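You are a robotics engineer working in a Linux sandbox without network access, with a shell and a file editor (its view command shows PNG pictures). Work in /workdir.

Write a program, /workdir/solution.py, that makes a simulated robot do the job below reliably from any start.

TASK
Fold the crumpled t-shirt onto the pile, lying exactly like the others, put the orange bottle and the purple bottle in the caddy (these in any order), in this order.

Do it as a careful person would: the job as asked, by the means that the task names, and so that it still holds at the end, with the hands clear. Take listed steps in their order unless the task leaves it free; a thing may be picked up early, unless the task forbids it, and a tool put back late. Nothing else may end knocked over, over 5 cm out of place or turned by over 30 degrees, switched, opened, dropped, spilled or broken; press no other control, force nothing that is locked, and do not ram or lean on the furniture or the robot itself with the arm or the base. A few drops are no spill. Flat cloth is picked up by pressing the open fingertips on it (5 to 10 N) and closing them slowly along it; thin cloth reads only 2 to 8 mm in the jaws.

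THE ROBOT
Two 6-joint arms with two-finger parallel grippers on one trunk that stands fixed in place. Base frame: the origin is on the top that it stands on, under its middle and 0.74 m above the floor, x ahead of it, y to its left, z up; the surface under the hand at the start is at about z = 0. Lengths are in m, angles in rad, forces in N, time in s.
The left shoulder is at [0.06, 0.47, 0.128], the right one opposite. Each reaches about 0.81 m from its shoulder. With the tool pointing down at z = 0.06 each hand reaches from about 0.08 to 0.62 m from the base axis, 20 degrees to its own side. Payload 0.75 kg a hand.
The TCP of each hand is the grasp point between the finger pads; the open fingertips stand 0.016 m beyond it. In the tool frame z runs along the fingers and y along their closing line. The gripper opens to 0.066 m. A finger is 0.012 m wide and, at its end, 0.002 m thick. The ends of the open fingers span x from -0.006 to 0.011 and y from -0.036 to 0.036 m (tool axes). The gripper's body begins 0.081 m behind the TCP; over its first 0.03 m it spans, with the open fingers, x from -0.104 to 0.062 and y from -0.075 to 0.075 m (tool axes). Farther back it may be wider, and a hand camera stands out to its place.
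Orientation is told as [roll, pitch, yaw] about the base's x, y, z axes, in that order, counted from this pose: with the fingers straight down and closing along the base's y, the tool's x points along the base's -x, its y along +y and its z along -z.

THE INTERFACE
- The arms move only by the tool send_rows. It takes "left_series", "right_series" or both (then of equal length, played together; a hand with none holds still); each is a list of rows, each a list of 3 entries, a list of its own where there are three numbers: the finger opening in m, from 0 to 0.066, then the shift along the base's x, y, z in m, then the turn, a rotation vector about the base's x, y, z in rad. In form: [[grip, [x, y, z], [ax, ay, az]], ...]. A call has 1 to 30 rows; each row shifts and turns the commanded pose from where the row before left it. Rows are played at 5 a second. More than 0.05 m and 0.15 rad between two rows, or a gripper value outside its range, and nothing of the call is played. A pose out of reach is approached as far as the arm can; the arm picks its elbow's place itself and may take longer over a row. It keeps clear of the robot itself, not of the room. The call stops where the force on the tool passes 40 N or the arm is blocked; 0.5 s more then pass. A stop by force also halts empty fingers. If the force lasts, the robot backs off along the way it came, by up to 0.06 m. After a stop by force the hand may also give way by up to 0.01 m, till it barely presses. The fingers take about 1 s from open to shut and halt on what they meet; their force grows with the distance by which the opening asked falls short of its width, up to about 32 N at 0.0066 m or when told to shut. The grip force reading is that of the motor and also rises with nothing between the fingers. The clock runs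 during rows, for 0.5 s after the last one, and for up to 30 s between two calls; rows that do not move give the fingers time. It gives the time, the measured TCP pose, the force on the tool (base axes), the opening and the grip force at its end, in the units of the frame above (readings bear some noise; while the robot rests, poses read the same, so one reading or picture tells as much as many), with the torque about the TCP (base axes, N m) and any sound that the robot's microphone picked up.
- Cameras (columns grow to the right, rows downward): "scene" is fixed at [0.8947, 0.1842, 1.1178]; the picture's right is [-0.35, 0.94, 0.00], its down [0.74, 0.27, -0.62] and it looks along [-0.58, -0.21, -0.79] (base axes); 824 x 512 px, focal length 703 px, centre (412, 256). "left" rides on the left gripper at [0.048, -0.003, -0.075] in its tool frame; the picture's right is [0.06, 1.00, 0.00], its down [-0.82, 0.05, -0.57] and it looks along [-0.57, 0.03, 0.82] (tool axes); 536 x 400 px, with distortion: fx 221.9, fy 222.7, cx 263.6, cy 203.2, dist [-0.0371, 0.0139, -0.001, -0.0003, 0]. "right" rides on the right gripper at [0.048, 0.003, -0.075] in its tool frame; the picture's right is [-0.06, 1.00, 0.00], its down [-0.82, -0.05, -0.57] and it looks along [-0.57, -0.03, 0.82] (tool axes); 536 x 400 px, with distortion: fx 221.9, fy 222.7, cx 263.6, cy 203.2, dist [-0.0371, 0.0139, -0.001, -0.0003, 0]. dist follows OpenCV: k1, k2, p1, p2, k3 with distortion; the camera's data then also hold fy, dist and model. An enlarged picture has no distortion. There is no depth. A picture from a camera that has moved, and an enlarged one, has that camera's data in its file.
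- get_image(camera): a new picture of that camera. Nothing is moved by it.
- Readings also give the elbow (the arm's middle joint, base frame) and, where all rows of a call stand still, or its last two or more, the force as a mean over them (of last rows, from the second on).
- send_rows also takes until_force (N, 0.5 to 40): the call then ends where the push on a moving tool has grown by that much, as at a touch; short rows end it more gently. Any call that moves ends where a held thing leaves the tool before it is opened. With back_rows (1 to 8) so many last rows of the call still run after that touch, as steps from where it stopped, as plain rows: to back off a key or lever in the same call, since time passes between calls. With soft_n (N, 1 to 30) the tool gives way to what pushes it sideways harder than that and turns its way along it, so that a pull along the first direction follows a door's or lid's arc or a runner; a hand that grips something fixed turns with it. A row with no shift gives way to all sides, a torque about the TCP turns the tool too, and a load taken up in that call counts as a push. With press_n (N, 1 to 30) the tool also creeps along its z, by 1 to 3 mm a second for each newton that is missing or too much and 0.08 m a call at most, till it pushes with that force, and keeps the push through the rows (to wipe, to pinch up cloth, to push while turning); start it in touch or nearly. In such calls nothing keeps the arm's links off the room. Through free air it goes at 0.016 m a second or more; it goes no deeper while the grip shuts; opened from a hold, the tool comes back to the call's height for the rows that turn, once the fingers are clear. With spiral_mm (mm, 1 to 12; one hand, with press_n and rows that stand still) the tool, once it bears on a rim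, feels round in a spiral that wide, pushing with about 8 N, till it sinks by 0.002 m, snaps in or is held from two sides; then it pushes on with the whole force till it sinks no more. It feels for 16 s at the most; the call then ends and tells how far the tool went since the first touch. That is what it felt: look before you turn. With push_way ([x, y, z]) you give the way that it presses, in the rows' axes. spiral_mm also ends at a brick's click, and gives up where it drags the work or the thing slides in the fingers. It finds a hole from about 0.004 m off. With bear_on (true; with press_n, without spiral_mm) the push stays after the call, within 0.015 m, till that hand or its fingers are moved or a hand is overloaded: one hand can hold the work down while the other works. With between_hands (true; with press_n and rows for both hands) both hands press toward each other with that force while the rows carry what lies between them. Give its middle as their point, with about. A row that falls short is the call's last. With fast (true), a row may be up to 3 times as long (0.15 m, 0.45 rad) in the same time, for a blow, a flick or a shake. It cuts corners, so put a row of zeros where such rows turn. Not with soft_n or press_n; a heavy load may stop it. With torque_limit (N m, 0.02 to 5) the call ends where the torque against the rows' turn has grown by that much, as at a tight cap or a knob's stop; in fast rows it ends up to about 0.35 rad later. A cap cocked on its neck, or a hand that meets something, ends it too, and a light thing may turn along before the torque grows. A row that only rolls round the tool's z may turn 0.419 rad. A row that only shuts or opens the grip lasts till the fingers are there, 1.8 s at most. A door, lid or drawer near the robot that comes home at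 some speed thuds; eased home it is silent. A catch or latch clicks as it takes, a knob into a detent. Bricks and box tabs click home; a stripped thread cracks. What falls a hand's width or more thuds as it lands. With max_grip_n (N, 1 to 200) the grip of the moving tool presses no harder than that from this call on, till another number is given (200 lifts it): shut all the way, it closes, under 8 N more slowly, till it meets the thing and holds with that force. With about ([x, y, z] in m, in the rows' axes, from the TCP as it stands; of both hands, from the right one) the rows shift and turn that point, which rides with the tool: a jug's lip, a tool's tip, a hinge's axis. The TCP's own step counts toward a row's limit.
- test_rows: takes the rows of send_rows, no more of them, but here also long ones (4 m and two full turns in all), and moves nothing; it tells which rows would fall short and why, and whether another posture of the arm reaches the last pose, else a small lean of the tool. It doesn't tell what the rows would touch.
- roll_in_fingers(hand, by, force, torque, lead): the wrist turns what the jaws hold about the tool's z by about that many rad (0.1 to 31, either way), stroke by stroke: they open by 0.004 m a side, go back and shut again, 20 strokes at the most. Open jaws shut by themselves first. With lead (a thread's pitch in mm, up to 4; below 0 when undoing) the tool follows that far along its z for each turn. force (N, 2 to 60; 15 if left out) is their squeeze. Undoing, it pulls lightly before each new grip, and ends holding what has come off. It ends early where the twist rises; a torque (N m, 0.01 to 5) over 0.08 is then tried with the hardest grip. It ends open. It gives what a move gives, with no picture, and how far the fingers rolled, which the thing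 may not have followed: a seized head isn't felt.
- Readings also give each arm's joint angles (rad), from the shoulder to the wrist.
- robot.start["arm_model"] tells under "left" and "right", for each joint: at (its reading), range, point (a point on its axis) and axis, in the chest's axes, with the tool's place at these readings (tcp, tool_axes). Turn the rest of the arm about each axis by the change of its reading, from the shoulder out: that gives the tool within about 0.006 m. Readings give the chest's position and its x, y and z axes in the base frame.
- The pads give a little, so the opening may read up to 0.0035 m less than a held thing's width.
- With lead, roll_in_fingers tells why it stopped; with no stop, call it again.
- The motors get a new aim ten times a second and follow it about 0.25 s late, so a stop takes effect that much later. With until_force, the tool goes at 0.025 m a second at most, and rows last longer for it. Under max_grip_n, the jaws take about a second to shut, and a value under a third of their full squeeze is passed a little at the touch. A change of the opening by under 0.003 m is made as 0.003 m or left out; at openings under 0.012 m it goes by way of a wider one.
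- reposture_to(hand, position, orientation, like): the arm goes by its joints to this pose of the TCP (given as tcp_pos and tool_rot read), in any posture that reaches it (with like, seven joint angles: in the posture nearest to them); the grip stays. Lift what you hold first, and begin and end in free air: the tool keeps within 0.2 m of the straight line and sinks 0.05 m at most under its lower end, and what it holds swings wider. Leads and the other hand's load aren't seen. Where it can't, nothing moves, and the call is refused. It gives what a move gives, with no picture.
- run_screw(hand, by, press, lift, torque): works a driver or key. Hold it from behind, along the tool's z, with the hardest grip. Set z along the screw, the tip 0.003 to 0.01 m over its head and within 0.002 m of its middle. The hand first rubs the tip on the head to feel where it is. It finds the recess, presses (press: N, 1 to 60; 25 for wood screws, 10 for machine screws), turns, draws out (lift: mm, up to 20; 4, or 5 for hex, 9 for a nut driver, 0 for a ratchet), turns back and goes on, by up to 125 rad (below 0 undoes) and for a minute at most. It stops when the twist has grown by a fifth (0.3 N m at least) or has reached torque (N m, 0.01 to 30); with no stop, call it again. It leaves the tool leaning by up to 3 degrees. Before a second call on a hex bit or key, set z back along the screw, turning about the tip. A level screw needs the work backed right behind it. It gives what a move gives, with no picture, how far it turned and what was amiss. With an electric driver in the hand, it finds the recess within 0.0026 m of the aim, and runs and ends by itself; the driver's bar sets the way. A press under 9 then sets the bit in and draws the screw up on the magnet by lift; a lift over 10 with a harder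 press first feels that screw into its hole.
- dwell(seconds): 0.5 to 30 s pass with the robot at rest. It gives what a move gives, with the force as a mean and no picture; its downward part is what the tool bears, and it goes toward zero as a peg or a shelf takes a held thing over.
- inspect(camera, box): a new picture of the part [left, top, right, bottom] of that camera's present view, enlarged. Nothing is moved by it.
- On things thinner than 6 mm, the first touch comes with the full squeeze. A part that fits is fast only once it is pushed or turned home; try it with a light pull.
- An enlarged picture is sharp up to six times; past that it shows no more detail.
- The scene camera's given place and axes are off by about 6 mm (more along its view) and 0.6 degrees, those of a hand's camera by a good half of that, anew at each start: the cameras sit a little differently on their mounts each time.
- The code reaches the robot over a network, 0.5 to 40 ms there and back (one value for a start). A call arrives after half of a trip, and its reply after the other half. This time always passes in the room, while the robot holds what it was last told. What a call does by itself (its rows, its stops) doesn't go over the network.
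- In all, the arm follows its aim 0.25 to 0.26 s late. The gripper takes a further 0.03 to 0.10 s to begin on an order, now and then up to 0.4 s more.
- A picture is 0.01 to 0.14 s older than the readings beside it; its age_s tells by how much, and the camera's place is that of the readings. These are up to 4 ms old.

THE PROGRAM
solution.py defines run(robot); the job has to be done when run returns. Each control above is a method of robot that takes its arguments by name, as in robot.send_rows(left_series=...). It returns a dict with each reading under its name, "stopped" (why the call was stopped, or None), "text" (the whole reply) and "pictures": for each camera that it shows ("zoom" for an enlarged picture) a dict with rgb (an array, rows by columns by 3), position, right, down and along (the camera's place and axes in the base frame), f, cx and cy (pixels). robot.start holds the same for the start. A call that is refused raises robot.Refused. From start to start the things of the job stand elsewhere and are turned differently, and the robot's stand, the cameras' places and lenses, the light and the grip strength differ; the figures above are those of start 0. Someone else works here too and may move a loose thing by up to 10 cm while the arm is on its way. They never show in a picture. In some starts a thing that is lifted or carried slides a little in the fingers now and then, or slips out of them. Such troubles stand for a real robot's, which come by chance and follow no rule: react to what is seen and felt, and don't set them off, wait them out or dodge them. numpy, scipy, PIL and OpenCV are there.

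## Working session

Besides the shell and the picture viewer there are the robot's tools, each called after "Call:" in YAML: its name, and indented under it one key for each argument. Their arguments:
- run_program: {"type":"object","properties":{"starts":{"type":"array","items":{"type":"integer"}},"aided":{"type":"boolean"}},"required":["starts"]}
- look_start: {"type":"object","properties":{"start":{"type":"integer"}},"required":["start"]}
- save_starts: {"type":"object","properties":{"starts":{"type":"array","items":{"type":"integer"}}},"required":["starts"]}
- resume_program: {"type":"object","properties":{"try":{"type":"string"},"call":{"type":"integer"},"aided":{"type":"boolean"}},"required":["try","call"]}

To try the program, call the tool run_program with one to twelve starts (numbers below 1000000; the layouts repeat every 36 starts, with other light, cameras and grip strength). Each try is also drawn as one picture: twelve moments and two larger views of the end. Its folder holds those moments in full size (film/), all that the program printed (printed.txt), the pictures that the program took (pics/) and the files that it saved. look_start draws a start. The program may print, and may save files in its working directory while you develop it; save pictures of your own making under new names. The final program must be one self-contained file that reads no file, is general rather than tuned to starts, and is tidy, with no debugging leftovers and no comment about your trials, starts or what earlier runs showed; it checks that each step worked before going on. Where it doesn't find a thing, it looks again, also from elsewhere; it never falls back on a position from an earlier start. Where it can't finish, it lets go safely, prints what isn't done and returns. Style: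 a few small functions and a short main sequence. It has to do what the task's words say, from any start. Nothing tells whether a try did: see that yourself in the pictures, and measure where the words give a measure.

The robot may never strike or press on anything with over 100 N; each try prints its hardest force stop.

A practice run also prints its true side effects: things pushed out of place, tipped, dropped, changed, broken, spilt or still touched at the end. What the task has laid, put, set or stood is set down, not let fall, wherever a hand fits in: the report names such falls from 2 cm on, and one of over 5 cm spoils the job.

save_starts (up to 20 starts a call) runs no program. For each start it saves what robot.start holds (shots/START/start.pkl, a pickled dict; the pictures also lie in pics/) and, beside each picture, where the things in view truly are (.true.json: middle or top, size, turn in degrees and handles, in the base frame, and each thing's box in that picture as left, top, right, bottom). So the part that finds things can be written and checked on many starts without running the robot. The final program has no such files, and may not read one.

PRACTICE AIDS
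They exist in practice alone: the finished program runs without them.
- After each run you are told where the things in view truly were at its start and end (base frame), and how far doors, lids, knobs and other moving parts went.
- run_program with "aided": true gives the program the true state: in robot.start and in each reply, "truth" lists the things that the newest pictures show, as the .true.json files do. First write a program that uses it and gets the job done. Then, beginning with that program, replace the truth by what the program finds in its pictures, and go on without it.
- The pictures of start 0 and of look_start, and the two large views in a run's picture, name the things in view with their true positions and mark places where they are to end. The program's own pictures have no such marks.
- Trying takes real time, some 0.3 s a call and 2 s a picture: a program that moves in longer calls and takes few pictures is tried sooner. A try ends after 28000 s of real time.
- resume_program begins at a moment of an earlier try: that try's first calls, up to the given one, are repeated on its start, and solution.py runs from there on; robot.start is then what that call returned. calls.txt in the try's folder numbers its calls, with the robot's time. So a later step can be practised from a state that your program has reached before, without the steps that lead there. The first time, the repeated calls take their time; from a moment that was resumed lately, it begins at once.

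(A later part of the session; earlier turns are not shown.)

```bash
cd /workdir && ls && wc -l src/*.py dev/e27.py && cat mk2.sh && cat src/a_arms.py src/b_vision.py
```

```text
__pycache__
dev
last.sh
ltop.sh
mk.sh
mk2.sh
pics
runs
shots
show.sh
solution.py
src
start0
tools_starts.py
view
  181 src/a_arms.py
  188 src/b_vision.py
  138 src/c_finding.py
   45 src/d_board.py
  119 src/e_bottles.py
  145 src/f_shirt.py
   34 dev/e27.py
  850 total
#!/bin/bash
cd /workdir; cat src/*.py dev/devlayer.py "$@" > solution.py; python3 -m py_compile solution.py && date
"""Fold the crumpled t-shirt onto the pile, then stand the two bottles in the caddy.

All places are in the base frame, in metres; angles given to tool() are in degrees.
"""
import cv2
import numpy as np
from scipy.ndimage import binary_fill_holes
from scipy.optimize import least_squares
from scipy.spatial.transform import Rotation

SIDE = {"left": 1, "right": -1}
SHOULDER = {hand: np.array([0.06, 0.47 * side, 0.128]) for hand, side in SIDE.items()}
UPPER_ARM, FOREARM, WRIST, TIP = 0.3058, 0.3, 0.2, 0.016
OPEN = 0.066
DOWN = np.diag([-1.0, 1.0, -1.0])
UP = np.array([0.0, 0.0, 1.0])


class Failed(Exception):
    """A step did not work and could not be put right."""


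# ---------------------------------------------------------------- geometry

def vec(*values):
    return np.array(values, float)


def unit(v):
    return np.asarray(v, float) / np.linalg.norm(v, axis=-1, keepdims=True)


def at(point, z):
    return vec(point[0], point[1], z)


def bearing(v):
    return np.degrees(np.arctan2(v[1], v[0]))


def direction(degrees):
    return vec(np.cos(np.radians(degrees)), np.sin(np.radians(degrees)))


def frame(degrees):
    """Columns along and across a bearing."""
    return np.stack([direction(degrees), direction(degrees + 90)], 1)


def turn(rotation_vector):
    return Rotation.from_rotvec(rotation_vector).as_matrix()


def turn_between(first, second):
    return Rotation.from_matrix(second @ first.T).as_rotvec()


def tilt(lean, toward):
    return turn(np.radians(lean) * at(direction(toward - 90), 0))


def tool(heading=0.0, lean=0.0, toward=None):
    """Fingers down, closing across `heading`, then leaning to point `toward` a bearing."""
    return tilt(lean, heading if toward is None else toward) @ turn(np.radians(heading) * UP) @ DOWN


def forearm(hand, tcp, axes):
    """Wrist centre, forearm direction and the reach that is left over."""
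    wrist = tcp - WRIST * axes[:, 2]
    span = wrist - SHOULDER[hand]
    length, radius = np.linalg.norm(span), np.hypot(*span[:2])
    bend = (FOREARM ** 2 + length ** 2 - UPPER_ARM ** 2) / (2 * FOREARM * length)
    slope = np.arctan2(span[2], radius) - np.arccos(np.clip(bend, -1, 1))
    return wrist, at(span[:2] / radius * np.cos(slope), np.sin(slope)), UPPER_ARM + FOREARM - length


def reachable(hand, tip, axes):
    """`axes`, leaning away from the shoulder just as far as the arm needs to get to `tip`."""
    for lean in np.arange(0, 85, 0.5):
        leaning = tilt(lean, bearing(tip - SHOULDER[hand])) @ axes
        _, along, spare = forearm(hand, tip - TIP * leaning[:, 2], leaning)
        if spare > 0.02 and along @ leaning[:, 2] > np.cos(2.05):
            break
    return leaning


def deflect(hand, tcp, axes, offsets):
    """Where the tool is when the six joints stand `offsets` off their readings."""
    wrist, along, _ = forearm(hand, tcp, axes)
    across = unit(np.cross(UP, wrist - SHOULDER[hand]))
    joints = [(SHOULDER[hand], UP), (SHOULDER[hand], across), (wrist - FOREARM * along, across),
              (wrist, along), (wrist, unit(np.cross(along, axes[:, 2]))), (wrist, axes[:, 2])]
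    rotation, shift = np.eye(3), np.zeros(3)
    for (point, axis), offset in zip(joints, offsets):
        step = turn(axis * offset)
        shift = shift + rotation @ (point - step @ point)
        rotation = rotation @ step
    return rotation @ tcp + shift, rotation @ axes


# ---------------------------------------------------------------- the arms

class Arms:
    """Moves the fingertips to absolute poses, allowing for the calibrated joint offsets.

    Every move starts from the measured pose, so the lag of the soft joints never adds up."""

    def __init__(self, robot):
        self.robot = robot
        self.reply = robot.start
        self.errors = {hand: np.zeros(12) for hand in SIDE}
        self.lens = {}
        self.grip = dict.fromkeys(SIDE, OPEN)
        self.aim = {hand: self.reading(hand)[1] for hand in SIDE}

    def reading(self, hand):
        axes = Rotation.from_euler("xyz", self.reply[hand + "_tool_rot"]).as_matrix() @ DOWN
        return np.array(self.reply[hand + "_tcp_pos"]), axes

    def fingertips(self, hand, tcp, axes):
        tcp, axes = deflect(hand, tcp, axes, self.errors[hand][:6])
        return tcp + TIP * axes[:, 2], axes

    def tip(self, hand):
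        return self.fingertips(hand, *self.reading(hand))[0]

    def width(self, hand):
        return self.reply[hand + "_gripper_width"]

    def motor_pose(self, hand, tip, axes):
        """The pose that the motors report when the fingertips truly are at (tip, axes)."""
        pose = tip, axes
        for _ in range(5):
            true = self.fingertips(hand, *pose)
            pose = pose[0] + tip - true[0], turn(turn_between(true[1], axes)) @ pose[1]
        return pose

    def leg(self, poses, stop, step):
        """Rows from `poses`, which they update, to `stop`: hand -> (tip, axes, grip), None or left out to keep."""
        ways = {}
        for hand, pose in poses.items():
            tip, axes, grip = (*stop.get(hand, ()), None, None, None)[:3]
            start = end = self.fingertips(hand, *pose)
            self.aim[hand] = self.aim[hand] if axes is None else axes
            if tip is not None:
                end = tip, reachable(hand, tip, self.aim[hand])
            ways[hand] = *start, end[0] - start[0], turn_between(start[1], end[1]), self.grip[hand]
            self.grip[hand] = self.grip[hand] if grip is None else grip
        count = int(max(max(np.linalg.norm(way[2]) / step, np.linalg.norm(way[3]) / 0.13) for way in ways.values())) + 1
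        rows = {hand: [] for hand in poses}
        for hand, (tip, axes, shift, rotation, grip) in ways.items():
            for part in np.arange(1, count + 1) / count:
                old = poses[hand]
                if shift.any():
                    poses[hand] = self.motor_pose(hand, tip + shift * part, turn(rotation * part) @ axes)
                rows[hand].append([float(np.clip(grip + (self.grip[hand] - grip) * part, 0, OPEN)),
                                   (poses[hand][0] - old[0]).tolist(), turn_between(old[1], poses[hand][1]).tolist()])
        return rows

    def move(self, *stops, step=0.045, **options):
        """Goes through the stops in turn, `step` metres to a row; fails where the arms don't get through."""
        poses = {hand: self.reading(hand) for hand in SIDE if any(hand in stop for stop in stops)}
        legs = [self.leg(poses, stop, step) for stop in stops]
        rows = {hand + "_series": [row for leg in legs for row in leg[hand]] for hand in poses}
        for first in range(0, max(map(len, rows.values())), 30):
            self.reply = self.robot.send_rows(**{key: rows[key][first:first + 30] for key in rows}, **options)
            trouble = self.reply["stopped"] or [self.reply[key] for key in self.reply if "out of reach" in key]
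            if trouble:
                self.grip = {hand: self.grip[hand] and self.width(hand) for hand in SIDE}
                raise Failed(f"a move was cut short ({trouble})")

    def rise(self, hands, z):
        """Takes the hands straight up to z, if they are lower."""
        low = [hand for hand in hands if self.tip(hand)[2] < z - 0.02]
        if low:
            self.move({hand: (at(self.tip(hand), z),) for hand in low})

    def rest(self, hand):
        """Takes a hand back to its own side, out of the other one's way."""
        self.rise([hand], 0.2)
        self.move({hand: (vec(0.28, 0.06 + 0.36 * SIDE[hand], 0.25), tool(-30 * SIDE[hand]), OPEN)})


# ---------------------------------------------------------------- cameras

CELL = 0.002
FLOOR = -0.74
GRID = np.stack(np.meshgrid(np.arange(-0.06, 0.66, CELL), np.arange(-0.66, 0.74, CELL), indexing="ij"), -1)
ERROR_SPREAD = np.repeat([0.02, 0.05, 0.006, 0.003], 3)


def camera_axes(camera):
    return np.stack([camera["right"], camera["down"], camera["along"]], 1)


def lens_matrix(camera):
    return np.array([[camera["f"], 0, camera["cx"]], [0, camera["fy"], camera["cy"]], [0, 0, 1]])


def snap(arms, hand):
    """A picture from a hand's camera, with the pose that the motors report."""
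    camera = arms.robot.get_image(camera=hand)["pictures"][hand]
    return dict(camera, hand=hand, pose=arms.reading(hand))


def true_pose(camera, errors):
    """Place and axes of a hand's camera, given the joint offsets and the errors of its mount."""
    tcp, axes = camera["pose"]
    true_tcp, true_axes = deflect(camera["hand"], tcp, axes, errors[:6])
    return (true_tcp + true_axes @ (axes.T @ (camera["position"] - tcp) + errors[9:]),
            true_axes @ turn(errors[6:9]) @ axes.T @ camera_axes(camera))


def sight_lines(camera, pixels):
    """Unit rays through pixels, in the camera's axes."""
    pixels = np.asarray(pixels, float).reshape(-1, 1, 2)
    flat = cv2.undistortPoints(pixels, lens_matrix(camera), np.asarray(camera["dist"], float))[:, 0]
    return unit(np.c_[flat, np.ones(len(flat))])


def morph(mask, operation, size):
    kernel = cv2.getStructuringElement(cv2.MORPH_ELLIPSE, (size, size))
    return cv2.morphologyEx(mask.astype(np.uint8), operation, kernel) > 0


def clear_of_fingers(cameras):
    """The pixels of a hand's camera that its open fingers leave free: the fingers are dark in every view."""
    brightest = np.sort([camera["rgb"].max(2) for camera in cameras], 0)[-2]
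    return ~morph(brightest < 0.5 * np.median(brightest[:100]), cv2.MORPH_DILATE, 11)


def matched_rays(cameras, free):
    """Features seen in two of the pictures: rows of (first picture, second picture, ray, ray)."""
    sift, features = cv2.SIFT_create(contrastThreshold=0.015, enable_precise_upscale=True), []
    for camera in cameras:
        grey = cv2.cvtColor(camera["rgb"], cv2.COLOR_RGB2GRAY)
        points, descriptors = sift.detectAndCompute(grey, free[camera["hand"]].astype(np.uint8))
        features.append((sight_lines(camera, [point.pt for point in points]), descriptors))
    return np.array([(i, j, *features[i][0][best.queryIdx], *features[j][0][best.trainIdx])
                     for i in range(len(cameras)) for j in range(i)
                     for best, second in cv2.BFMatcher().knnMatch(features[i][1], features[j][1], 2)
                     if best.distance < 0.75 * second.distance])


def calibrate(cameras, free):
    """The joint offsets and camera mounts under which the sight lines of matched features meet,
    those of the floor's features at the floor's height."""
    matches = matched_rays(cameras, free)
    first, second = matches[:, :2].astype(int).T
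    spread = np.tile(ERROR_SPREAD, 2)

    def misses(errors):
        errors = dict(zip(SIDE, errors.reshape(2, -1)))
        places, axes = map(np.array, zip(*[true_pose(camera, errors[camera["hand"]]) for camera in cameras]))
        a = np.einsum("nij,nj->ni", axes[first], matches[:, 2:5])
        b = np.einsum("nij,nj->ni", axes[second], matches[:, 5:])
        across_a, across_b = (np.cross(places[second] - places[first], ray) for ray in (a, b))
        apart = (across_a * b).sum(1) / np.sqrt((across_a ** 2 + across_b ** 2).sum(1))
        on_floor = places[first] + a * ((FLOOR - places[first, 2]) / np.minimum(a[:, 2], -0.05))[:, None]
        off_floor = (np.cross(unit(on_floor - places[second]), b) * unit(across_b)).sum(1) / np.sqrt(2)
        return cameras[0]["f"] * np.array([apart, off_floor])

    errors = np.zeros(24)
    for pixels in (12, 8, 5, 3, 2, 1.5, 1, 1, 1, 1):
        weights = 1 / (1 + np.cumsum(misses(errors) ** 2, 0) / pixels ** 2) / pixels
        errors = least_squares(lambda x: np.r_[(weights * misses(x)).ravel(), 1.5 * x / spread], errors,
                               x_scale=spread, max_nfev=3).x
    return dict(zip(SIDE, errors.reshape(2, -1)))


def chroma(rgb):
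    """Red and blue against green, as logarithms: light and shade hardly change them."""
    logs = np.log(rgb.astype(np.float32) + 8)
    return logs[..., ::2] - logs[..., 1:2]


def from_above(arms, camera, z):
    """The picture redrawn on GRID for things at height z, and how steeply each cell is seen (0: not at all)."""
    place, axes = true_pose(camera, arms.errors[camera["hand"]])
    size = GRID.shape[1::-1]
    to_cell = np.array([[0, CELL, GRID[0, 0, 0] - place[0]], [CELL, 0, GRID[0, 0, 1] - place[1]], [0, 0, z - place[2]]])
    maps = cv2.initUndistortRectifyMap(lens_matrix(camera), np.asarray(camera["dist"], float),
                                       np.linalg.inv(axes.T @ to_cell), np.eye(3), size, cv2.CV_32FC1)
    rays = unit(np.dstack([GRID - place[:2], np.full(GRID.shape[:2], z - place[2])]))
    free = cv2.remap(arms.lens[camera["hand"]]["free"].astype(np.uint8), *maps, cv2.INTER_NEAREST)
    rgb = cv2.remap(camera["rgb"], *maps, cv2.INTER_LINEAR, borderMode=cv2.BORDER_REPLICATE)
    return rgb, free * (rays @ axes[:, 2] > 0.45) * -rays[..., 2]


def table_tint(arms, cameras):
    """The commonest colour of the work area, which is the table's, as this camera shows it."""
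    area = (GRID[..., 0] < 0.45) & (abs(GRID[..., 1]) < 0.5)
    views = [from_above(arms, camera, 0) for camera in cameras]
    colours = np.vstack([chroma(rgb[(steep > 0.6) & area & (rgb.max(2) > 80)]) for rgb, steep in views])
    tint = np.median(colours, 0)
    for radius in (0.15, 0.08):
        tint = np.median(colours[np.linalg.norm(colours - tint, axis=1) < radius], 0)
    return tint


class Map:
    """The table from above: each cell's colour against the table's, from the picture that sees it best."""

    def __init__(self, arms, cameras, z=0.005):
        views = [from_above(arms, camera, z) for camera in cameras]
        steep = np.array([steep for _, steep in views])
        self.seen = steep.max(0) > 0
        best = steep.argmax(0)
        self.rgb = np.take_along_axis(np.array([rgb for rgb, _ in views]), best[None, ..., None], 0)[0]
        self.rgb[~self.seen] = 0
        tints = np.array([arms.lens[camera["hand"]]["tint"] for camera in cameras])
        self.red, self.blue = np.moveaxis(chroma(self.rgb) - tints[best], 2, 0)
        self.bright = self.rgb.max(2)

    def table(self):
        return (np.hypot(self.red, self.blue) < 0.08) & (self.bright > 60)

    def cloth(self):
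        return (self.blue - self.red > 0.3) & (self.red < 0) & self.seen

    def board(self):
        return (self.red > 0.05) & (self.red < 0.2) & (self.blue > 0.055) & self.seen

    def white(self):
        return (self.red > 0.08) & (self.red < 0.23) & (abs(self.blue) < 0.08) & (self.bright > 100)

    def orange(self):
        return (self.red > 0.33) & (self.blue < -0.5)

    def purple(self):
        return (self.red > 0.35) & (self.blue > 0.5)

    def print_on_cloth(self):
        return (self.red > 0.6) & (self.blue > -0.35) & (self.blue < self.red - 0.4)


def votes(arms, cameras, z, test):
    """For each cell at height z, how many of the pictures pass a Map's test there, and how many show it."""
    views = [Map(arms, [camera], z) for camera in cameras]
    return sum(test(view) & view.seen for view in views), sum(view.seen for view in views)


def near(point, radius):
    return np.linalg.norm(GRID - point[:2], axis=2) < radius


def outside(points, pose, size):
    """How far points lie outside a rectangle of this size at pose (x, y, bearing); negative inside."""
    return (abs((points - pose[:2]) @ frame(pose[2])) - size / 2).max(-1)


def blobs(mask, least=0.0):
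    """The connected parts of a mask with more than `least` square metres, largest first."""
    count, labels, stats, _ = cv2.connectedComponentsWithStats(mask.astype(np.uint8))
    areas = stats[:, cv2.CC_STAT_AREA] * CELL ** 2
    return [labels == k for k in sorted(range(1, count), key=lambda k: -areas[k]) if areas[k] > least]


def outline(mask):
    contours, _ = cv2.findContours(mask.astype(np.uint8), cv2.RETR_EXTERNAL, cv2.CHAIN_APPROX_NONE)
    cells = max(contours, key=len)[:, 0]
    return GRID[cells[:, 1], cells[:, 0]]


def garments(view):
    """Masks of the blue shirts in a map, their prints included."""
    cloth = morph(view.cloth(), cv2.MORPH_OPEN, 3)
    cloth |= view.print_on_cloth() & morph(cloth, cv2.MORPH_DILATE, 31)
    return [binary_fill_holes(blob) for blob in blobs(morph(cloth, cv2.MORPH_CLOSE, 5), 0.008)]
```

```bash
cd /workdir && cat src/c_finding.py src/d_board.py
```

```text
# ---------------------------------------------------------------- finding things

BOARD, CADDY = vec(0.26, 0.21), vec(0.13, 0.085)
BOTTLE_RADIUS, BOTTLE_SHOULDER = 0.019, 0.06
SURVEY = [((0.23, 0.48, 0.33, 0, 0), (0.2, -0.25, 0.33, 0, 0)),
          ((0.36, 0.38, 0.21, -30, 0), (0.36, -0.36, 0.21, 30, 0)),
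          ((0.19, 0.31, 0.27, -10, 0), (0.19, 0.08, 0.27, 0, 0)),
          ((0.19, 0.11, 0.27, 0, 0), (0.19, -0.12, 0.27, 10, 0)),
          ((0.31, 0.08, 0.24, 0, 0), (0.42, -0.17, 0.19, 0, 10)),
          ((0.42, 0.31, 0.19, 0, 10), (0.31, 0.06, 0.24, 0, 0)),
          ((0.32, 0.27, 0.29, -90, 13), (0.32, -0.11, 0.29, 90, 13)),
          ((0.17, 0.26, 0.22, -45, 10), (0.2, -0.34, 0.27, 70, 0))]


def look(arms, **views):
    """Takes each named hand to its (x, y, z, heading, lean), and a picture from there."""
    arms.rise(views, 0.15)
    arms.move({hand: (vec(*view[:3]), tool(*view[3:]), OPEN) for hand, view in views.items()},
              dict.fromkeys(views, ()))
    return [snap(arms, hand) for hand in views]


def survey(arms):
    """Looks over the table with both hands and calibrates them on what they saw."""
    arms.rise(SIDE, 0.28)
    cameras = [camera for left, right in SURVEY for camera in look(arms, left=left, right=right)]
    own = {hand: [camera for camera in cameras if camera["hand"] == hand] for hand in SIDE}
    arms.lens = {hand: {"free": clear_of_fingers(own[hand])} for hand in SIDE}
    arms.errors = calibrate(cameras, {hand: arms.lens[hand]["free"] for hand in SIDE})
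    for hand in SIDE:
        arms.lens[hand]["tint"] = table_tint(arms, own[hand])
    return cameras


def shirts_in(arms, cameras):
    """The middles of the crumpled shirt and of the pile, which lies to its left."""
    blue, seen = votes(arms, cameras, 0.02, lambda view: view.cloth() | view.print_on_cloth())
    found = [GRID[blob].mean(0) for blob in blobs(morph((blue > 0.6 * seen) & (blue > 1), cv2.MORPH_OPEN, 5), 0.01)]
    if len(found) < 2:
        raise Failed("the shirt and the pile are not both to be seen")
    return sorted(found[:2], key=lambda middle: middle[1])


def fit_board(arms, cameras, middle):
    """The pose (x, y, bearing of the long side) of the board under the pile, from its edges on the table."""
    edges = []
    for camera in cameras:
        view = Map(arms, [camera], 0.006)
        board = morph(view.board() & near(middle, 0.2) & ~near(SHOULDER["left"], 0.11), cv2.MORPH_OPEN, 2)
        edges.append(GRID[board & morph(view.table() & ~view.board(), cv2.MORPH_DILATE, 3)])
    edges = np.vstack(edges)
    fits = [least_squares(lambda pose: outside(edges, pose, BOARD - CELL), [*middle[:2], angle],
                          loss="cauchy", f_scale=0.003, x_scale=[1, 1, 500])
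            for angle in (-30, -15, 0, 15, 30) if len(edges) > 40]
    best = min(fits, key=lambda fit: fit.cost, default=None)
    return best.x if best and np.median(abs(best.fun)) < 0.003 and np.hypot(*best.x[:2] - middle[:2]) < 0.06 else None


def find_board(arms, guess):
    """The board's pose and two pictures of it from above, taken with the left hand."""
    for height in (0.31, 0.36, 0.33):
        cameras = []
        for aside in (-0.075, 0.075):
            place = guess[:2] + frame(guess[2]) @ vec(-0.12, aside)
            cameras += look(arms, left=(max(place[0], 0.17), place[1], height, guess[2], 0))
        blue, seen = votes(arms, cameras, 0.05, lambda view: view.cloth() | view.print_on_cloth())
        middles = [GRID[blob].mean(0) for blob in blobs((blue > 0) & (blue == seen), 0.015)]
        for middle in sorted(middles, key=lambda middle: np.hypot(*middle - guess[:2])):
            pose = fit_board(arms, cameras, middle)
            if pose is not None and np.hypot(*pose[:2] - guess[:2]) < 0.05:
                return pose, cameras
            if pose is not None:
                guess = pose
                break
    raise Failed("the pile's board is not to be seen")


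def extent(arms, cameras, board, z):
    """The lowest and highest (along, across), in the board's axes, of the blue cloth at height z over it."""
    blue, seen = votes(arms, cameras, z, lambda view: view.cloth() | view.print_on_cloth())
    found = blobs(morph((blue > 0) & (blue == seen), cv2.MORPH_CLOSE, 7) & (outside(GRID, board, BOARD) < 0.06), 0.01)
    if not found:
        raise Failed("no shirt is to be seen on the board")
    cells = (GRID[binary_fill_holes(found[0])] - board[:2]) @ frame(board[2])
    return np.percentile(cells, [0.7, 99.3], axis=0) + [[-0.003], [0.003]]


def fit_caddy(arms, cameras):
    """The pose of the caddy: where white walls lie just inside its rim's outline and none just outside."""
    white, seen = votes(arms, cameras, 0.04, Map.white)
    score = np.where(seen > 0, white / np.maximum(seen, 1), 0).astype(np.float32)
    offsets, fits = GRID[:101, :101] - GRID[50, 50], []
    for angle in np.arange(-90, 90, 3.0):
        gap = outside(offsets, vec(0, 0, angle), CADDY)
        walls, around = (gap > -0.01) & (gap <= 0), (gap > 0) & (gap < 0.01)
        match = cv2.filter2D(score, -1, walls / walls.sum() - around / around.sum(), borderType=cv2.BORDER_CONSTANT)
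        match[GRID[..., 1] > 0.05] = 0
        fits.append((match.max(), *GRID[np.unravel_index(match.argmax(), match.shape)], angle))
    best = max(fits)
    return vec(*best[1:]) if best[0] > 0.35 else None


def spot_bottle(arms, cameras, colour):
    """Roughly where the bottle of this colour stands: where most of the pictures show its colour."""
    painted, seen = votes(arms, cameras, 0.045, getattr(Map, colour))
    share = cv2.GaussianBlur(painted / (seen + 1.0), (0, 0), 0.012 / CELL) * (GRID[..., 0] < 0.58)
    return GRID[np.unravel_index(share.argmax(), share.shape)] if share.max() > 0.1 else None


def fit_bottle(arms, camera, colour):
    """Where a standing bottle has the outline that this picture shows in its colour."""
    view = Map(arms, [camera], 0)
    found = blobs(morph(getattr(view, colour)() & view.seen, cv2.MORPH_CLOSE, 15) & (GRID[..., 0] < 0.6), 0.0004)
    if not found:
        return None
    eye = true_pose(camera, arms.errors[camera["hand"]])[0]
    ways = direction(np.arange(0, 360, 15))
    reach = ((GRID[found[0]] - eye[:2]) @ ways).max(0) + CELL / 2

    def gaps(place):
        ring = (place - eye[:2]) @ ways + BOTTLE_RADIUS
        return np.maximum(ring, ring * eye[2] / (eye[2] - BOTTLE_SHOULDER)) - reach

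    return least_squares(gaps, GRID[found[0]].mean(0), loss="soft_l1", f_scale=0.001).x


def shirt_outline(arms, middle, aside=0.19, z=0.005):
    """The outline of the loose shirt, seen by both hands from its two sides."""
    for height in (0.29, 0.35):
        cameras = look(arms, **{hand: (max(middle[0], 0.2), middle[1] + side * aside, height, -90 * side, 13)
                                for hand, side in SIDE.items()})
        view = Map(arms, cameras, z)
        found = [shirt for shirt in garments(view) if abs(GRID[shirt][:, 1].mean() - middle[1]) < 0.15]
        if found:
            return outline(found[0])
    raise Failed("the shirt is not to be seen")


# ---------------------------------------------------------------- sliding the pile

GYRATION = 0.13


def push_board(arms, pose, goal):
    """Slides the board along one arc from pose to goal, with both open fingertips against an edge."""
    chord, turned = goal[:2] - pose[:2], goal[2] - pose[2]
    side = max((-90, 0, 90, 180), key=lambda side: chord @ direction(pose[2] + turned / 2 + side))
    ahead, aside = chord @ frame(pose[2] + turned / 2 + side)
    depth = BOARD[side // 90 % 2] / 2
    room = BOARD.sum() / 2 - depth - 0.045
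    offset = np.clip(-(GYRATION ** 2 * np.radians(turned) + depth * aside) / ahead, -room, room)

    def stop(part, gap, z):
        angle = pose[2] + turned * part + side
        centre = pose[:2] + frame(turned * (part - 1) / 2) @ chord * part
        heading = angle if -135 < angle < 45 else angle - 180
        return {"left": (at(centre + frame(angle) @ vec(-depth - gap, offset), z), tool(heading, 22, angle), OPEN)}

    arms.move(stop(0, 0.045, 0.16), stop(0, 0.025, 0.06), stop(0, 0.025, 0.015))
    arms.move(stop(0, 0.025, 0.003), {"left": ()}, step=0.008, press_n=4)
    arms.move(*[stop(part, -0.002, arms.tip("left")[2]) for part in np.linspace(0, 1, 7)], step=0.014, press_n=4)
    arms.move(stop(1, 0.025, 0.025), stop(1, 0.05, 0.17))


def slide_pile(arms, pose, goal, slack):
    """Pushes the board till it is within `slack` of the goal; gives its pose and pictures of it."""
    for _ in range(3):
        push_board(arms, pose, goal)
        pose, cameras = find_board(arms, goal)
        if np.hypot(*pose[:2] - goal[:2]) < slack:
            return pose, cameras
    raise Failed("the pile does not slide to where it should be")


def dock_for(board, edge):
    """A pose of the board right beside the folded shirt, where both hands reach over the pile."""
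    angle = np.clip(board[2], -8, 0)
    y = edge + 0.018 + BOARD[1] / 2 - BOARD[0] / 2 * np.sin(np.radians(angle))
    course = (angle + board[2]) / 2
    least, most = board[0] + (board[1] - y) * np.tan(np.radians([course - 13, course + 13]))
    return vec(np.clip(0.295, least, most), y, angle)
```

```bash
cd /workdir && cat src/e_bottles.py src/f_shirt.py dev/e27.py; ls dev; cat dev/devlayer.py 2>/dev/null
```

```text
# ---------------------------------------------------------------- the bottles

GRASP_HEIGHT = 0.036
OVERVIEW = [(0.22, -0.22, 0.33, 0, 0), (0.3, -0.38, 0.3, 20, 0), (0.2, -0.36, 0.28, 70, 0)]


def overview(arms):
    return [camera for view in OVERVIEW for camera in look(arms, right=view)]


def hover_over_bottle(arms, colour, guess, heading):
    """Brings the right hand over the bottle, following it if it is not where it was; gives its place."""
    for _ in range(5):
        guess = spot_bottle(arms, overview(arms), colour) if guess is None else guess
        if guess is None:
            break
        place = fit_bottle(arms, *look(arms, right=(*guess, 0.135, heading, 0)), colour)
        if place is not None and np.hypot(*place - guess) < 0.015:
            return place
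        guess = place
    raise Failed(f"the {colour} bottle is not to be seen")


def holds_bottle(arms):
    return abs(arms.width("right") - 2 * BOTTLE_RADIUS) < 0.007


def pick_bottle(arms, colour, guess, heading):
    for _ in range(3):
        guess = hover_over_bottle(arms, colour, guess, heading)
        arms.move({"right": (at(guess, 0.105),)})
        arms.move({"right": (at(guess, GRASP_HEIGHT),)}, step=0.025)
        arms.move({"right": (at(guess, GRASP_HEIGHT),)}, {"right": (None, None, 0)})
        if holds_bottle(arms):
            return
        arms.move({"right": (None, None, OPEN)})
    raise Failed(f"the {colour} bottle can't be gripped")


def set_bottle_down(arms, place, floor):
    """Lowers the bottle till it stands, and lets go."""
    arms.move({"right": (at(place, floor + GRASP_HEIGHT + 0.006),)}, step=0.02)
    arms.move({"right": (at(place, floor + GRASP_HEIGHT),)}, *[{"right": ()}] * 3, step=0.006, press_n=3)
    arms.move({"right": (None, None, 0.056)})
    arms.move({"right": (at(arms.tip("right"), 0.15),)}, step=0.03)


def clear_heading(place, others):
    """The heading at which the open fingers stay farthest from the other things."""
    def clearance(heading):
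        fingers = place + np.outer([-0.045, 0.045], direction(heading + 90))
        return min(0.07, np.linalg.norm(fingers[:, None] - others, axis=2).min()) - abs(heading - 25) / 5000
    return max(range(-50, 110, 10), key=clearance)


def rim(caddy):
    return GRID[abs(outside(GRID, caddy, CADDY)) < CELL / 2]


def bare_table(arms, cameras):
    """How far each cell is from anything that is not bare table top."""
    table, seen = votes(arms, cameras, 0, Map.table)
    return cv2.distanceTransform(morph(table > 0, cv2.MORPH_CLOSE, 7).astype(np.uint8), cv2.DIST_L2, 5) * CELL


def make_room(arms, cameras, bottles, caddy, limit):
    """Stands the bottles that are left of y = limit aside, to the right of it; updates their places."""
    room = bare_table(arms, cameras)
    for colour in sorted(bottles, key=lambda colour: bottles[colour][1]):
        if bottles[colour][1] < limit:
            continue
        other, = (bottles[name] for name in bottles if name != colour)
        clear = np.minimum(room, np.minimum(outside(GRID, caddy, CADDY), np.linalg.norm(GRID - other, axis=2) - 0.03))
        merit = np.minimum(clear, 0.07) - 0.05 * np.linalg.norm(GRID - bottles[colour], axis=2)
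        merit[(GRID[..., 1] > limit - 0.02) | (GRID[..., 0] < 0.24)] = -1
        spot = GRID[np.unravel_index(merit.argmax(), merit.shape)]
        obstacles = np.vstack([rim(caddy), other])
        pick_bottle(arms, colour, bottles[colour], clear_heading(bottles[colour], obstacles))
        way = np.linspace(arms.tip("right")[:2], spot, 40)
        height = 0.145 if np.linalg.norm(way[:, None] - obstacles, axis=2).min() < 0.06 else 0.07
        arms.move({"right": (at(way[0], height + 0.01),)},
                  {"right": (at(spot, height + 0.01), tool(clear_heading(spot, obstacles)))}, step=0.035)
        set_bottle_down(arms, spot, 0)
        bottles[colour] = spot


def find_caddy(arms, guess):
    """The caddy's pose, from two pictures taken over it."""
    for _ in range(3):
        cameras = overview(arms) if guess is None else [
            camera for heading in (5, 75)
            for camera in look(arms, right=(*guess[:2] - 0.045 * direction(heading), 0.22, heading, 0))]
        pose = fit_caddy(arms, cameras)
        if pose is not None and guess is not None and np.hypot(*pose[:2] - guess[:2]) < 0.04:
            return pose
        guess = pose
    raise Failed("the caddy is not to be seen")


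def stow_bottle(arms, colour, bottles, caddy, end):
    """Stands a bottle in one end (+1 or -1) of the caddy."""
    caddy = find_caddy(arms, caddy)
    heading = (caddy[2] + 55) % 180 - 55
    slot = caddy[:2] + end * 0.029 * direction(heading)
    other, = (bottles[name] for name in bottles if name != colour)
    pick_bottle(arms, colour, bottles[colour], clear_heading(bottles[colour], np.vstack([rim(caddy), other])))
    way = np.linspace(arms.tip("right")[:2], slot, 40)
    height = 0.15 if np.linalg.norm(way - other, axis=1).min() < 0.055 else 0.105
    arms.move({"right": (at(way[0], height),)})
    arms.move({"right": (at(slot, height), tool(heading))}, step=0.035)
    arms.move({"right": (at(slot, 0.095),)}, {"right": ()})
    snap(arms, "right")
    set_bottle_down(arms, slot, 0.004)
    bottles[colour] = hover_over_bottle(arms, colour, slot, heading)
    if outside(bottles[colour], caddy, CADDY) > -0.012:
        raise Failed(f"the {colour} bottle is not in the caddy")
    return caddy


# ---------------------------------------------------------------- the shirt

def holding(arms, hands=SIDE):
    if any(arms.width(hand) < 0.0007 for hand in hands):
        raise Failed("the cloth is not in the fingers")


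def pinch(arms, grips, opening, z=0.003):
    """Presses the open fingertips on the cloth and closes them along it; grips: hand -> (place, axes)."""
    def stop(height):
        return {hand: (at(place, z + height), axes, opening) for hand, (place, axes) in grips.items()}

    still = dict.fromkeys(grips, ())
    arms.move(stop(0.14), stop(0.05), stop(0.012))
    arms.move(stop(0.001), step=0.008)
    arms.move(still, still, still, dict.fromkeys(grips, (None, None, 0)), press_n=7)
    holding(arms, grips)


def fold_over(arms, ends, rise, sweep):
    """Carries what the hands hold in an arc to `ends`, lets go and strokes it out flat."""
    starts = {hand: arms.tip(hand) for hand in ends}
    ways = {hand: at(ends[hand] - starts[hand], 0) for hand in ends}
    arms.move(*[{hand: (starts[hand] + (ends[hand] + 0.012 * UP - starts[hand]) * (1 - np.cos(angle)) / 2
                        + UP * np.sin(angle) * rise,) for hand in ends}
                for angle in np.radians([25, 50, 75, 90, 90, 110, 135, 160, 180])], step=0.025)
    holding(arms, ends)
    arms.move({hand: (ends[hand],) for hand in ends}, dict.fromkeys(ends, (None, None, 0.02)))
    arms.move({hand: (ends[hand] + unit(ways[hand]) * sweep,) for hand in ends}, step=0.012)
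    arms.move({hand: (ends[hand] + unit(ways[hand]) * sweep + 0.1 * UP,) for hand in ends})


def abreast(lane, half, x, z):
    return {hand: (vec(x, lane + side * half, z),) for hand, side in SIDE.items()}


def spread_by_cuffs(arms, heap, lane):
    """Lifts the heap by its two farthest tips, the cuffs, and lays the body out flat, hem to the robot."""
    edge = shirt_outline(arms, heap)
    spans = np.linalg.norm(edge[:, None] - edge, axis=2)
    right, left = sorted(edge[list(np.unravel_index(spans.argmax(), spans.shape))], key=lambda tip: tip[1])
    angle = bearing(left - right)
    left, right = left + frame(angle) @ vec(-0.026, 0.022), right + frame(angle) @ vec(0.027, 0.008)
    headings = {"left": angle - 180, "right": bearing(right - SHOULDER["right"][:2])}
    pinch(arms, {"left": (left, tool(headings["left"])), "right": (right, tool(headings["right"]))}, 0.036)

    def stop(part, half, z):
        middle = (left + right) / 2 * (1 - part) + vec(0.24, lane) * part
        return {hand: (at(middle + side * half * direction(angle + (90 - angle) * part), z),
                       tool(headings[hand] + (90 - angle) * part)) for hand, side in SIDE.items()}

    arms.move(stop(0, 0.11, 0.07), stop(0.5, 0.175, 0.2), stop(1, 0.21, 0.34), stop(1, 0.22, 0.38), step=0.035)
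    holding(arms)
    arms.move(abreast(lane, 0.21, 0.09, 0.31), *[dict.fromkeys(SIDE, ())] * 2, step=0.03)
    arms.move(*[abreast(lane, 0.21, *place) for place in ((0.09, 0.27), (0.17, 0.18), (0.3, 0.07), (0.37, 0.015))],
              step=0.025)
    holding(arms)
    arms.move(dict.fromkeys(SIDE, (None, None, 0.03)))


def corner(edge, towards):
    return edge[(edge @ direction(towards)).argmax()]


def lay_face_down(arms, lane):
    """Lifts the shirt by the corners of its hem, lays it down at full length and turns those corners in."""
    edge = shirt_outline(arms, vec(0.3, lane), 0.23)
    hem = edge[edge[:, 0] < edge[:, 0].min() + 0.07]
    corners = {hand: corner(hem, 135 * side) for hand, side in SIDE.items()}
    width = np.hypot(*corners["left"] - corners["right"])
    if not 0.24 < width < 0.34:
        raise Failed("the hem does not lie open")
    pinch(arms, {hand: (corners[hand] + vec(0.013, -0.006 * side), tool()) for hand, side in SIDE.items()}, 0.04)
    half = 0.138
    arms.move(*[abreast(lane, half, *place) for place in
                ((0.15, 0.08), (0.25, 0.22), (0.38, 0.33), (0.46, 0.44), (0.52, 0.45))],
              *[dict.fromkeys(SIDE, ())] * 3, step=0.04)
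    holding(arms)
    arms.move(*[abreast(lane, half, *place) for place in
                ((0.51, 0.4), (0.43, 0.31), (0.3, 0.19), (0.17, 0.07), (0.115, 0.02))], step=0.03)
    arms.move(abreast(lane, half, 0.11, 0.012))
    for hand, side in SIDE.items():
        fold_over(arms, {hand: vec(0.112, lane + side * 0.05, 0.012)}, 0.08, 0.02)
        arms.move({hand: (vec(0.25, lane + side * 0.23, 0.17),)})


def shirt_axis(edge):
    """The middle of the collar's tips and the bearing from the hem to it, of a shirt lying at full length."""
    far, close = (edge[abs(edge[:, 0] - end) < 0.035] for end in (edge[:, 0].max(), edge[:, 0].min()))
    collar, hem = (vec(part[:, 0].mean(), (part[:, 1].min() + part[:, 1].max()) / 2) for part in (far, close))
    return vec(edge[:, 0].max(), collar[1]), bearing(collar - hem)


def fold_sleeves(arms, lane, width):
    edge = shirt_outline(arms, vec(0.32, lane), 0.24)
    collar, angle = shirt_axis(edge)
    local = (edge - collar) @ frame(angle)
    level = local[abs(local[:, 0] + 0.125) < 0.008, 1]
    out = {hand: (side * level).max() - 0.015 for hand, side in SIDE.items()}
    pinch(arms, {hand: (collar + frame(angle) @ vec(-0.125, side * out[hand]), tool(angle))
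                 for hand, side in SIDE.items()}, 0.032)
    for (hand, side), z in zip(SIDE.items(), (0.015, 0.02)):
        end = collar + frame(angle) @ vec(-0.12, side * (width + 0.01 - out[hand]))
        fold_over(arms, {hand: at(end, z)}, 0.09, 0.035)
        arms.move({hand: (vec(0.32, lane + side * 0.23, 0.17),)})


def near_corners(edge, inset, least_half):
    """Two places just inside the end of the shirt that is nearest to the robot, `inset` from its sides."""
    end = edge[edge[:, 0] < np.percentile(edge[:, 0], 5) + 0.035]
    middle, half = (end[:, 1].max() + end[:, 1].min()) / 2, max(np.ptp(end[:, 1]) / 2 - inset, least_half)
    lines = {hand: middle + side * half for hand, side in SIDE.items()}
    return {hand: vec(end[abs(end[:, 1] - y) < 0.012, 0].min() + 0.012, y) for hand, y in lines.items()}, half


def halve(arms, lane):
    """Folds the hem over onto the shoulders."""
    edge = shirt_outline(arms, vec(0.32, lane), 0.17)
    collar, angle = shirt_axis(edge)
    grips, half = near_corners(edge, 0.016, 0.064)
    pinch(arms, {hand: (np.maximum(grips[hand], (0.11, -1)), tool(-90 * side, 25)) for hand, side in SIDE.items()},
          0.04, 0.007)
    fold_over(arms, {hand: at(collar + frame(angle) @ vec(-0.06, side * half), 0.022) for hand, side in SIDE.items()},
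              0.16, 0.02)


def lay_on_pile(arms, grips, half, pile, angle, top):
    """Lifts the folded shirt by the corners of its fold and lays it on the pile, collar first and face up."""
    pinch(arms, {hand: (grips[hand], tool(-90 * side, 24)) for hand, side in SIDE.items()}, 0.045, 0.009)
    arms.move(*[{hand: (at(grips[hand] + vec(ahead, 0), z),) for hand in SIDE}
                for ahead, z in ((0.015, 0.07), (0.06, 0.17), (0.1, 0.25), (0.1, top + 0.28))], step=0.03)
    holding(arms)

    def stop(along, up):
        return {hand: (at(pile + frame(angle) @ vec(along, side * half), top + up), tool(angle - 90 * side, 24))
                for hand, side in SIDE.items()}

    arms.move(stop(-0.13, 0.26), *[dict.fromkeys(SIDE, ())] * 2, step=0.03)
    holding(arms)
    arms.move(*[stop(*place) for place in ((-0.13, 0.22), (-0.1, 0.195), (-0.045, 0.145), (0.015, 0.09))], step=0.025)
    arms.move(stop(0.058, 0.045), stop(0.08, 0.025), step=0.02)
    arms.move(stop(0.08, 0.025), dict.fromkeys(SIDE, (None, None, 0.03)))
    arms.move(stop(0.1, 0.035), stop(0.11, 0.13), step=0.02)
_so=shirt_outline
def shirt_outline(arms,middle,aside=0.19,z=0.005):
    global _gm
    e=_so(arms,middle,aside,z); spy=arms.robot; v=_gm
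    m=np.zeros(GRID.shape[:2],np.uint8); cv2.fillPoly(m,[np.round((e-GRID[0,0])/CELL).astype(np.int32)[:,::-1]],1)
    dbg(f'top{spy.n:03d}.png',v.rgb,[m],box=(0.02,0.62,-0.28,0.38)); t=spy.thing()
    if t: log('   truth',t['own_corners'],'neck',t['neck'],'top',t['top_z'],'corners',t['corners'])
    return e
_g=garments
def garments(v):
    global _gm
    _gm=v; return _g(v)
def run(robot):
    spy,arms=begin(robot); M=spy.mem
    try:
        cams=survey(arms); pickle.dump((cams,[spy.truth]+[robot.start.get('truth')]),open('views.pkl','wb'))
        heap,pile=shirts_in(arms,cams); caddy=fit_caddy(arms,cams); bottles={c:spot_bottle(arms,cams,c) for c in('orange','purple')}
        r=rim(caddy); lane=max(0.03,(r[:,1]+np.where(r[:,0]<0.29,0.175,0.22)).max())
        print('>',heap,pile,caddy,bottles,round(lane,3)); M.update(heap=heap,pile=pile,caddy=caddy,bottles=bottles,lane=lane)
        make_room(arms,cams,bottles,caddy,lane-0.33)
        spread_by_cuffs(arms,heap,lane)
        lay_face_down(arms,lane)
        fold_sleeves(arms,lane,0.189)
        halve(arms,lane)
        edge=shirt_outline(arms,vec(0.36,lane),0.16,0.012); grips,half=near_corners(edge,0.02,0.064); M.update(edge=edge,grips=grips,half=half)
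        arms.rest('right'); home,cams=find_board(arms,vec(*pile,0)); dock=dock_for(home,edge[edge[:,0]<0.44,1].max()); M.update(home=home,dock=dock)
        board,cams=slide_pile(arms,home,dock,0.035); box=extent(arms,cams,board,0.04); M.update(board=board,box=box); print('> board',home,dock,board,box.ravel())
        lay_on_pile(arms,grips,half,board[:2]+frame(board[2])@box.mean(0),board[2],0.05)
        arms.rest('right'); board,cams=find_board(arms,board); print('> laid',extent(arms,cams,board,0.07).ravel()); spy.shot((430,220,730,470))
        dbg(f'top{spy.n:03d}.png',Map(arms,cams,0.07).rgb,box=(0.1,0.54,0.04,0.48),k=3)
        slide_pile(arms,board,home,0.03); arms.rest('left')
        for c,end in(('orange',1),('purple',-1)): caddy=stow_bottle(arms,c,bottles,caddy,end)
        arms.rest('right')
    except Failed as e: print('FAILED',spy.n,str(e)[:300])
acts.py
ba.py
base.py
cal.py
caltest.py
calx.py
camerr.py
colstat.py
devlayer.py
e1.py
e10.py
e11.py
e12.py
e13.py
e14.py
e15.py
e16.py
e17.py
e18.py
e19.py
e2.py
e20.py
e21.py
e22.py
e23.py
e24.py
e25.py
e26.py
e27.py
e3.py
e4.py
e5.py
e6.py
e7.py
e8.py
e9.py
hi.py
lay.py
mont.py
off.py
p2.py
p3.py
t1.py
t2.py
top.py
vis.py
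import os, pickle, time
np.set_printoptions(precision=3, suppress=True, linewidth=170)
class Spy:
    """dev: logs every call and dumps the state for resuming"""
    def __init__(s,robot,n=0): s.r=robot; s.start=robot.start; s.Refused=robot.Refused; s.n=n; s.t0=time.time(); s.arms=None; s.truth=robot.start.get('truth'); s.tag=''; s.mem={}
    def __getattr__(s,name):
        def call(**kw):
            r=getattr(s.r,name)(**kw); s.n+=1
            if 'truth' in r: s.truth=r['truth']
            a=s.arms
            if a and name in('send_rows','dwell'):
                a.reply=r; import sys; f=sys._getframe(2); o=f"[{s.n}] {f.f_back.f_code.co_name}.{f.f_code.co_name}:{f.f_lineno} t={r['time_s']} w={time.time()-s.t0:.0f}"
                for h in SIDE:
                    if h+'_series' in kw or name=='dwell': o+=f" | {h[0]} {np.round(a.tip(h)*1000).astype(int)} F{np.round(r[h+'_ft_force']).astype(int)} g{r[h+'_gripper_width']}"
                ex={k:v for k,v in r.items() if not(k.startswith(('left_','right_','chest')) or 'joints allow' in k or k in('text','pictures','truth','time_s')) and v is not None}
                log(o,ex or "")
            s.dump(); return r
        return call
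    def dump(s):
        if s.arms:
            os.makedirs('st',exist_ok=True); d={k:v for k,v in s.arms.__dict__.items() if k!='robot'}; d['reply']={k:v for k,v in d['reply'].items() if k!='pictures'}
            pickle.dump((d,s.mem),open(f'st/{s.n}.pkl','wb'))
    def thing(s,name='painting t-shirt'): return next((t for t in s.truth or () if t['name']==name),None)
    def shot(s,box=(230,200,600,500)):
        s.inspect(camera='scene',box=list(box)); t=s.thing()
        if t: log('   truth own',t['own_corners'],'neck',t['neck'],'top',t['top_z'],'corners',t['corners'])
def begin(robot,run=None,n=0):
    spy=Spy(robot,n); a=Arms(spy); spy.arms=a
    if run:
        d=pickle.load(open(f'/workdir/runs/{run}/st/{n}.pkl','rb'))
        a.__dict__.update(d[0]); spy.mem=d[1]; a.reply=robot.start if 'left_tcp_pos' in robot.start else a.reply
    return spy,a
def save(path,rgb): cv2.imwrite(path,np.ascontiguousarray(rgb[...,::-1]) if rgb.ndim==3 else rgb)
def grid(im,x0,y0,res,step=0.1):
    im=im.copy(); H,W=im.shape[:2]
    for x in np.arange(np.ceil(x0/step-1e-6)*step,x0+H*res,step):
        r=int(round((x-x0)/res)); im[min(r,H-1),::4]=(255,255,0); cv2.putText(im,f'{x:.2f}',(0,r-2),0,0.4,(255,255,0),1)
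    for y in np.arange(np.ceil(y0/step-1e-6)*step,y0+W*res,step):
        c=int(round((y-y0)/res)); im[::4,min(c,W-1)]=(255,255,0); cv2.putText(im,f'{y:.2f}',(c+2,10),0,0.4,(255,255,0),1)
    return im
def dbg(name,rgb,masks=(),pts=(),box=(0.02,0.62,-0.26,0.38),k=2):
    x0,y0=GRID[0,0]; i0,i1=[int(round((x-x0)/CELL)) for x in box[:2]]; j0,j1=[int(round((y-y0)/CELL)) for y in box[2:]]
    im=cv2.resize(np.ascontiguousarray(rgb[i0:i1,j0:j1]).astype(np.uint8),None,fx=k,fy=k,interpolation=cv2.INTER_CUBIC)
    px=lambda p:(int(round((p[1]-box[2])/CELL*k+(k-1)/2)),int(round((p[0]-box[0])/CELL*k+(k-1)/2)))
    im=grid(im,box[0],box[2],CELL/k,0.05 if k>1 else 0.1)
    for m in masks:
        if m.any():
            for p in outline(m)[::2]: cv2.circle(im,px(p),0,(255,0,255))
    for p in pts: cv2.circle(im,px(p),3,(255,0,0),-1)
    if name: save(name,im)
    return im
def log(*a):
    with open('log.txt','a') as f: print(*a,file=f)
_print=print
def print(*a,**k):
    _print(*a,**k)
    if 'file' not in k: log(*a)
```

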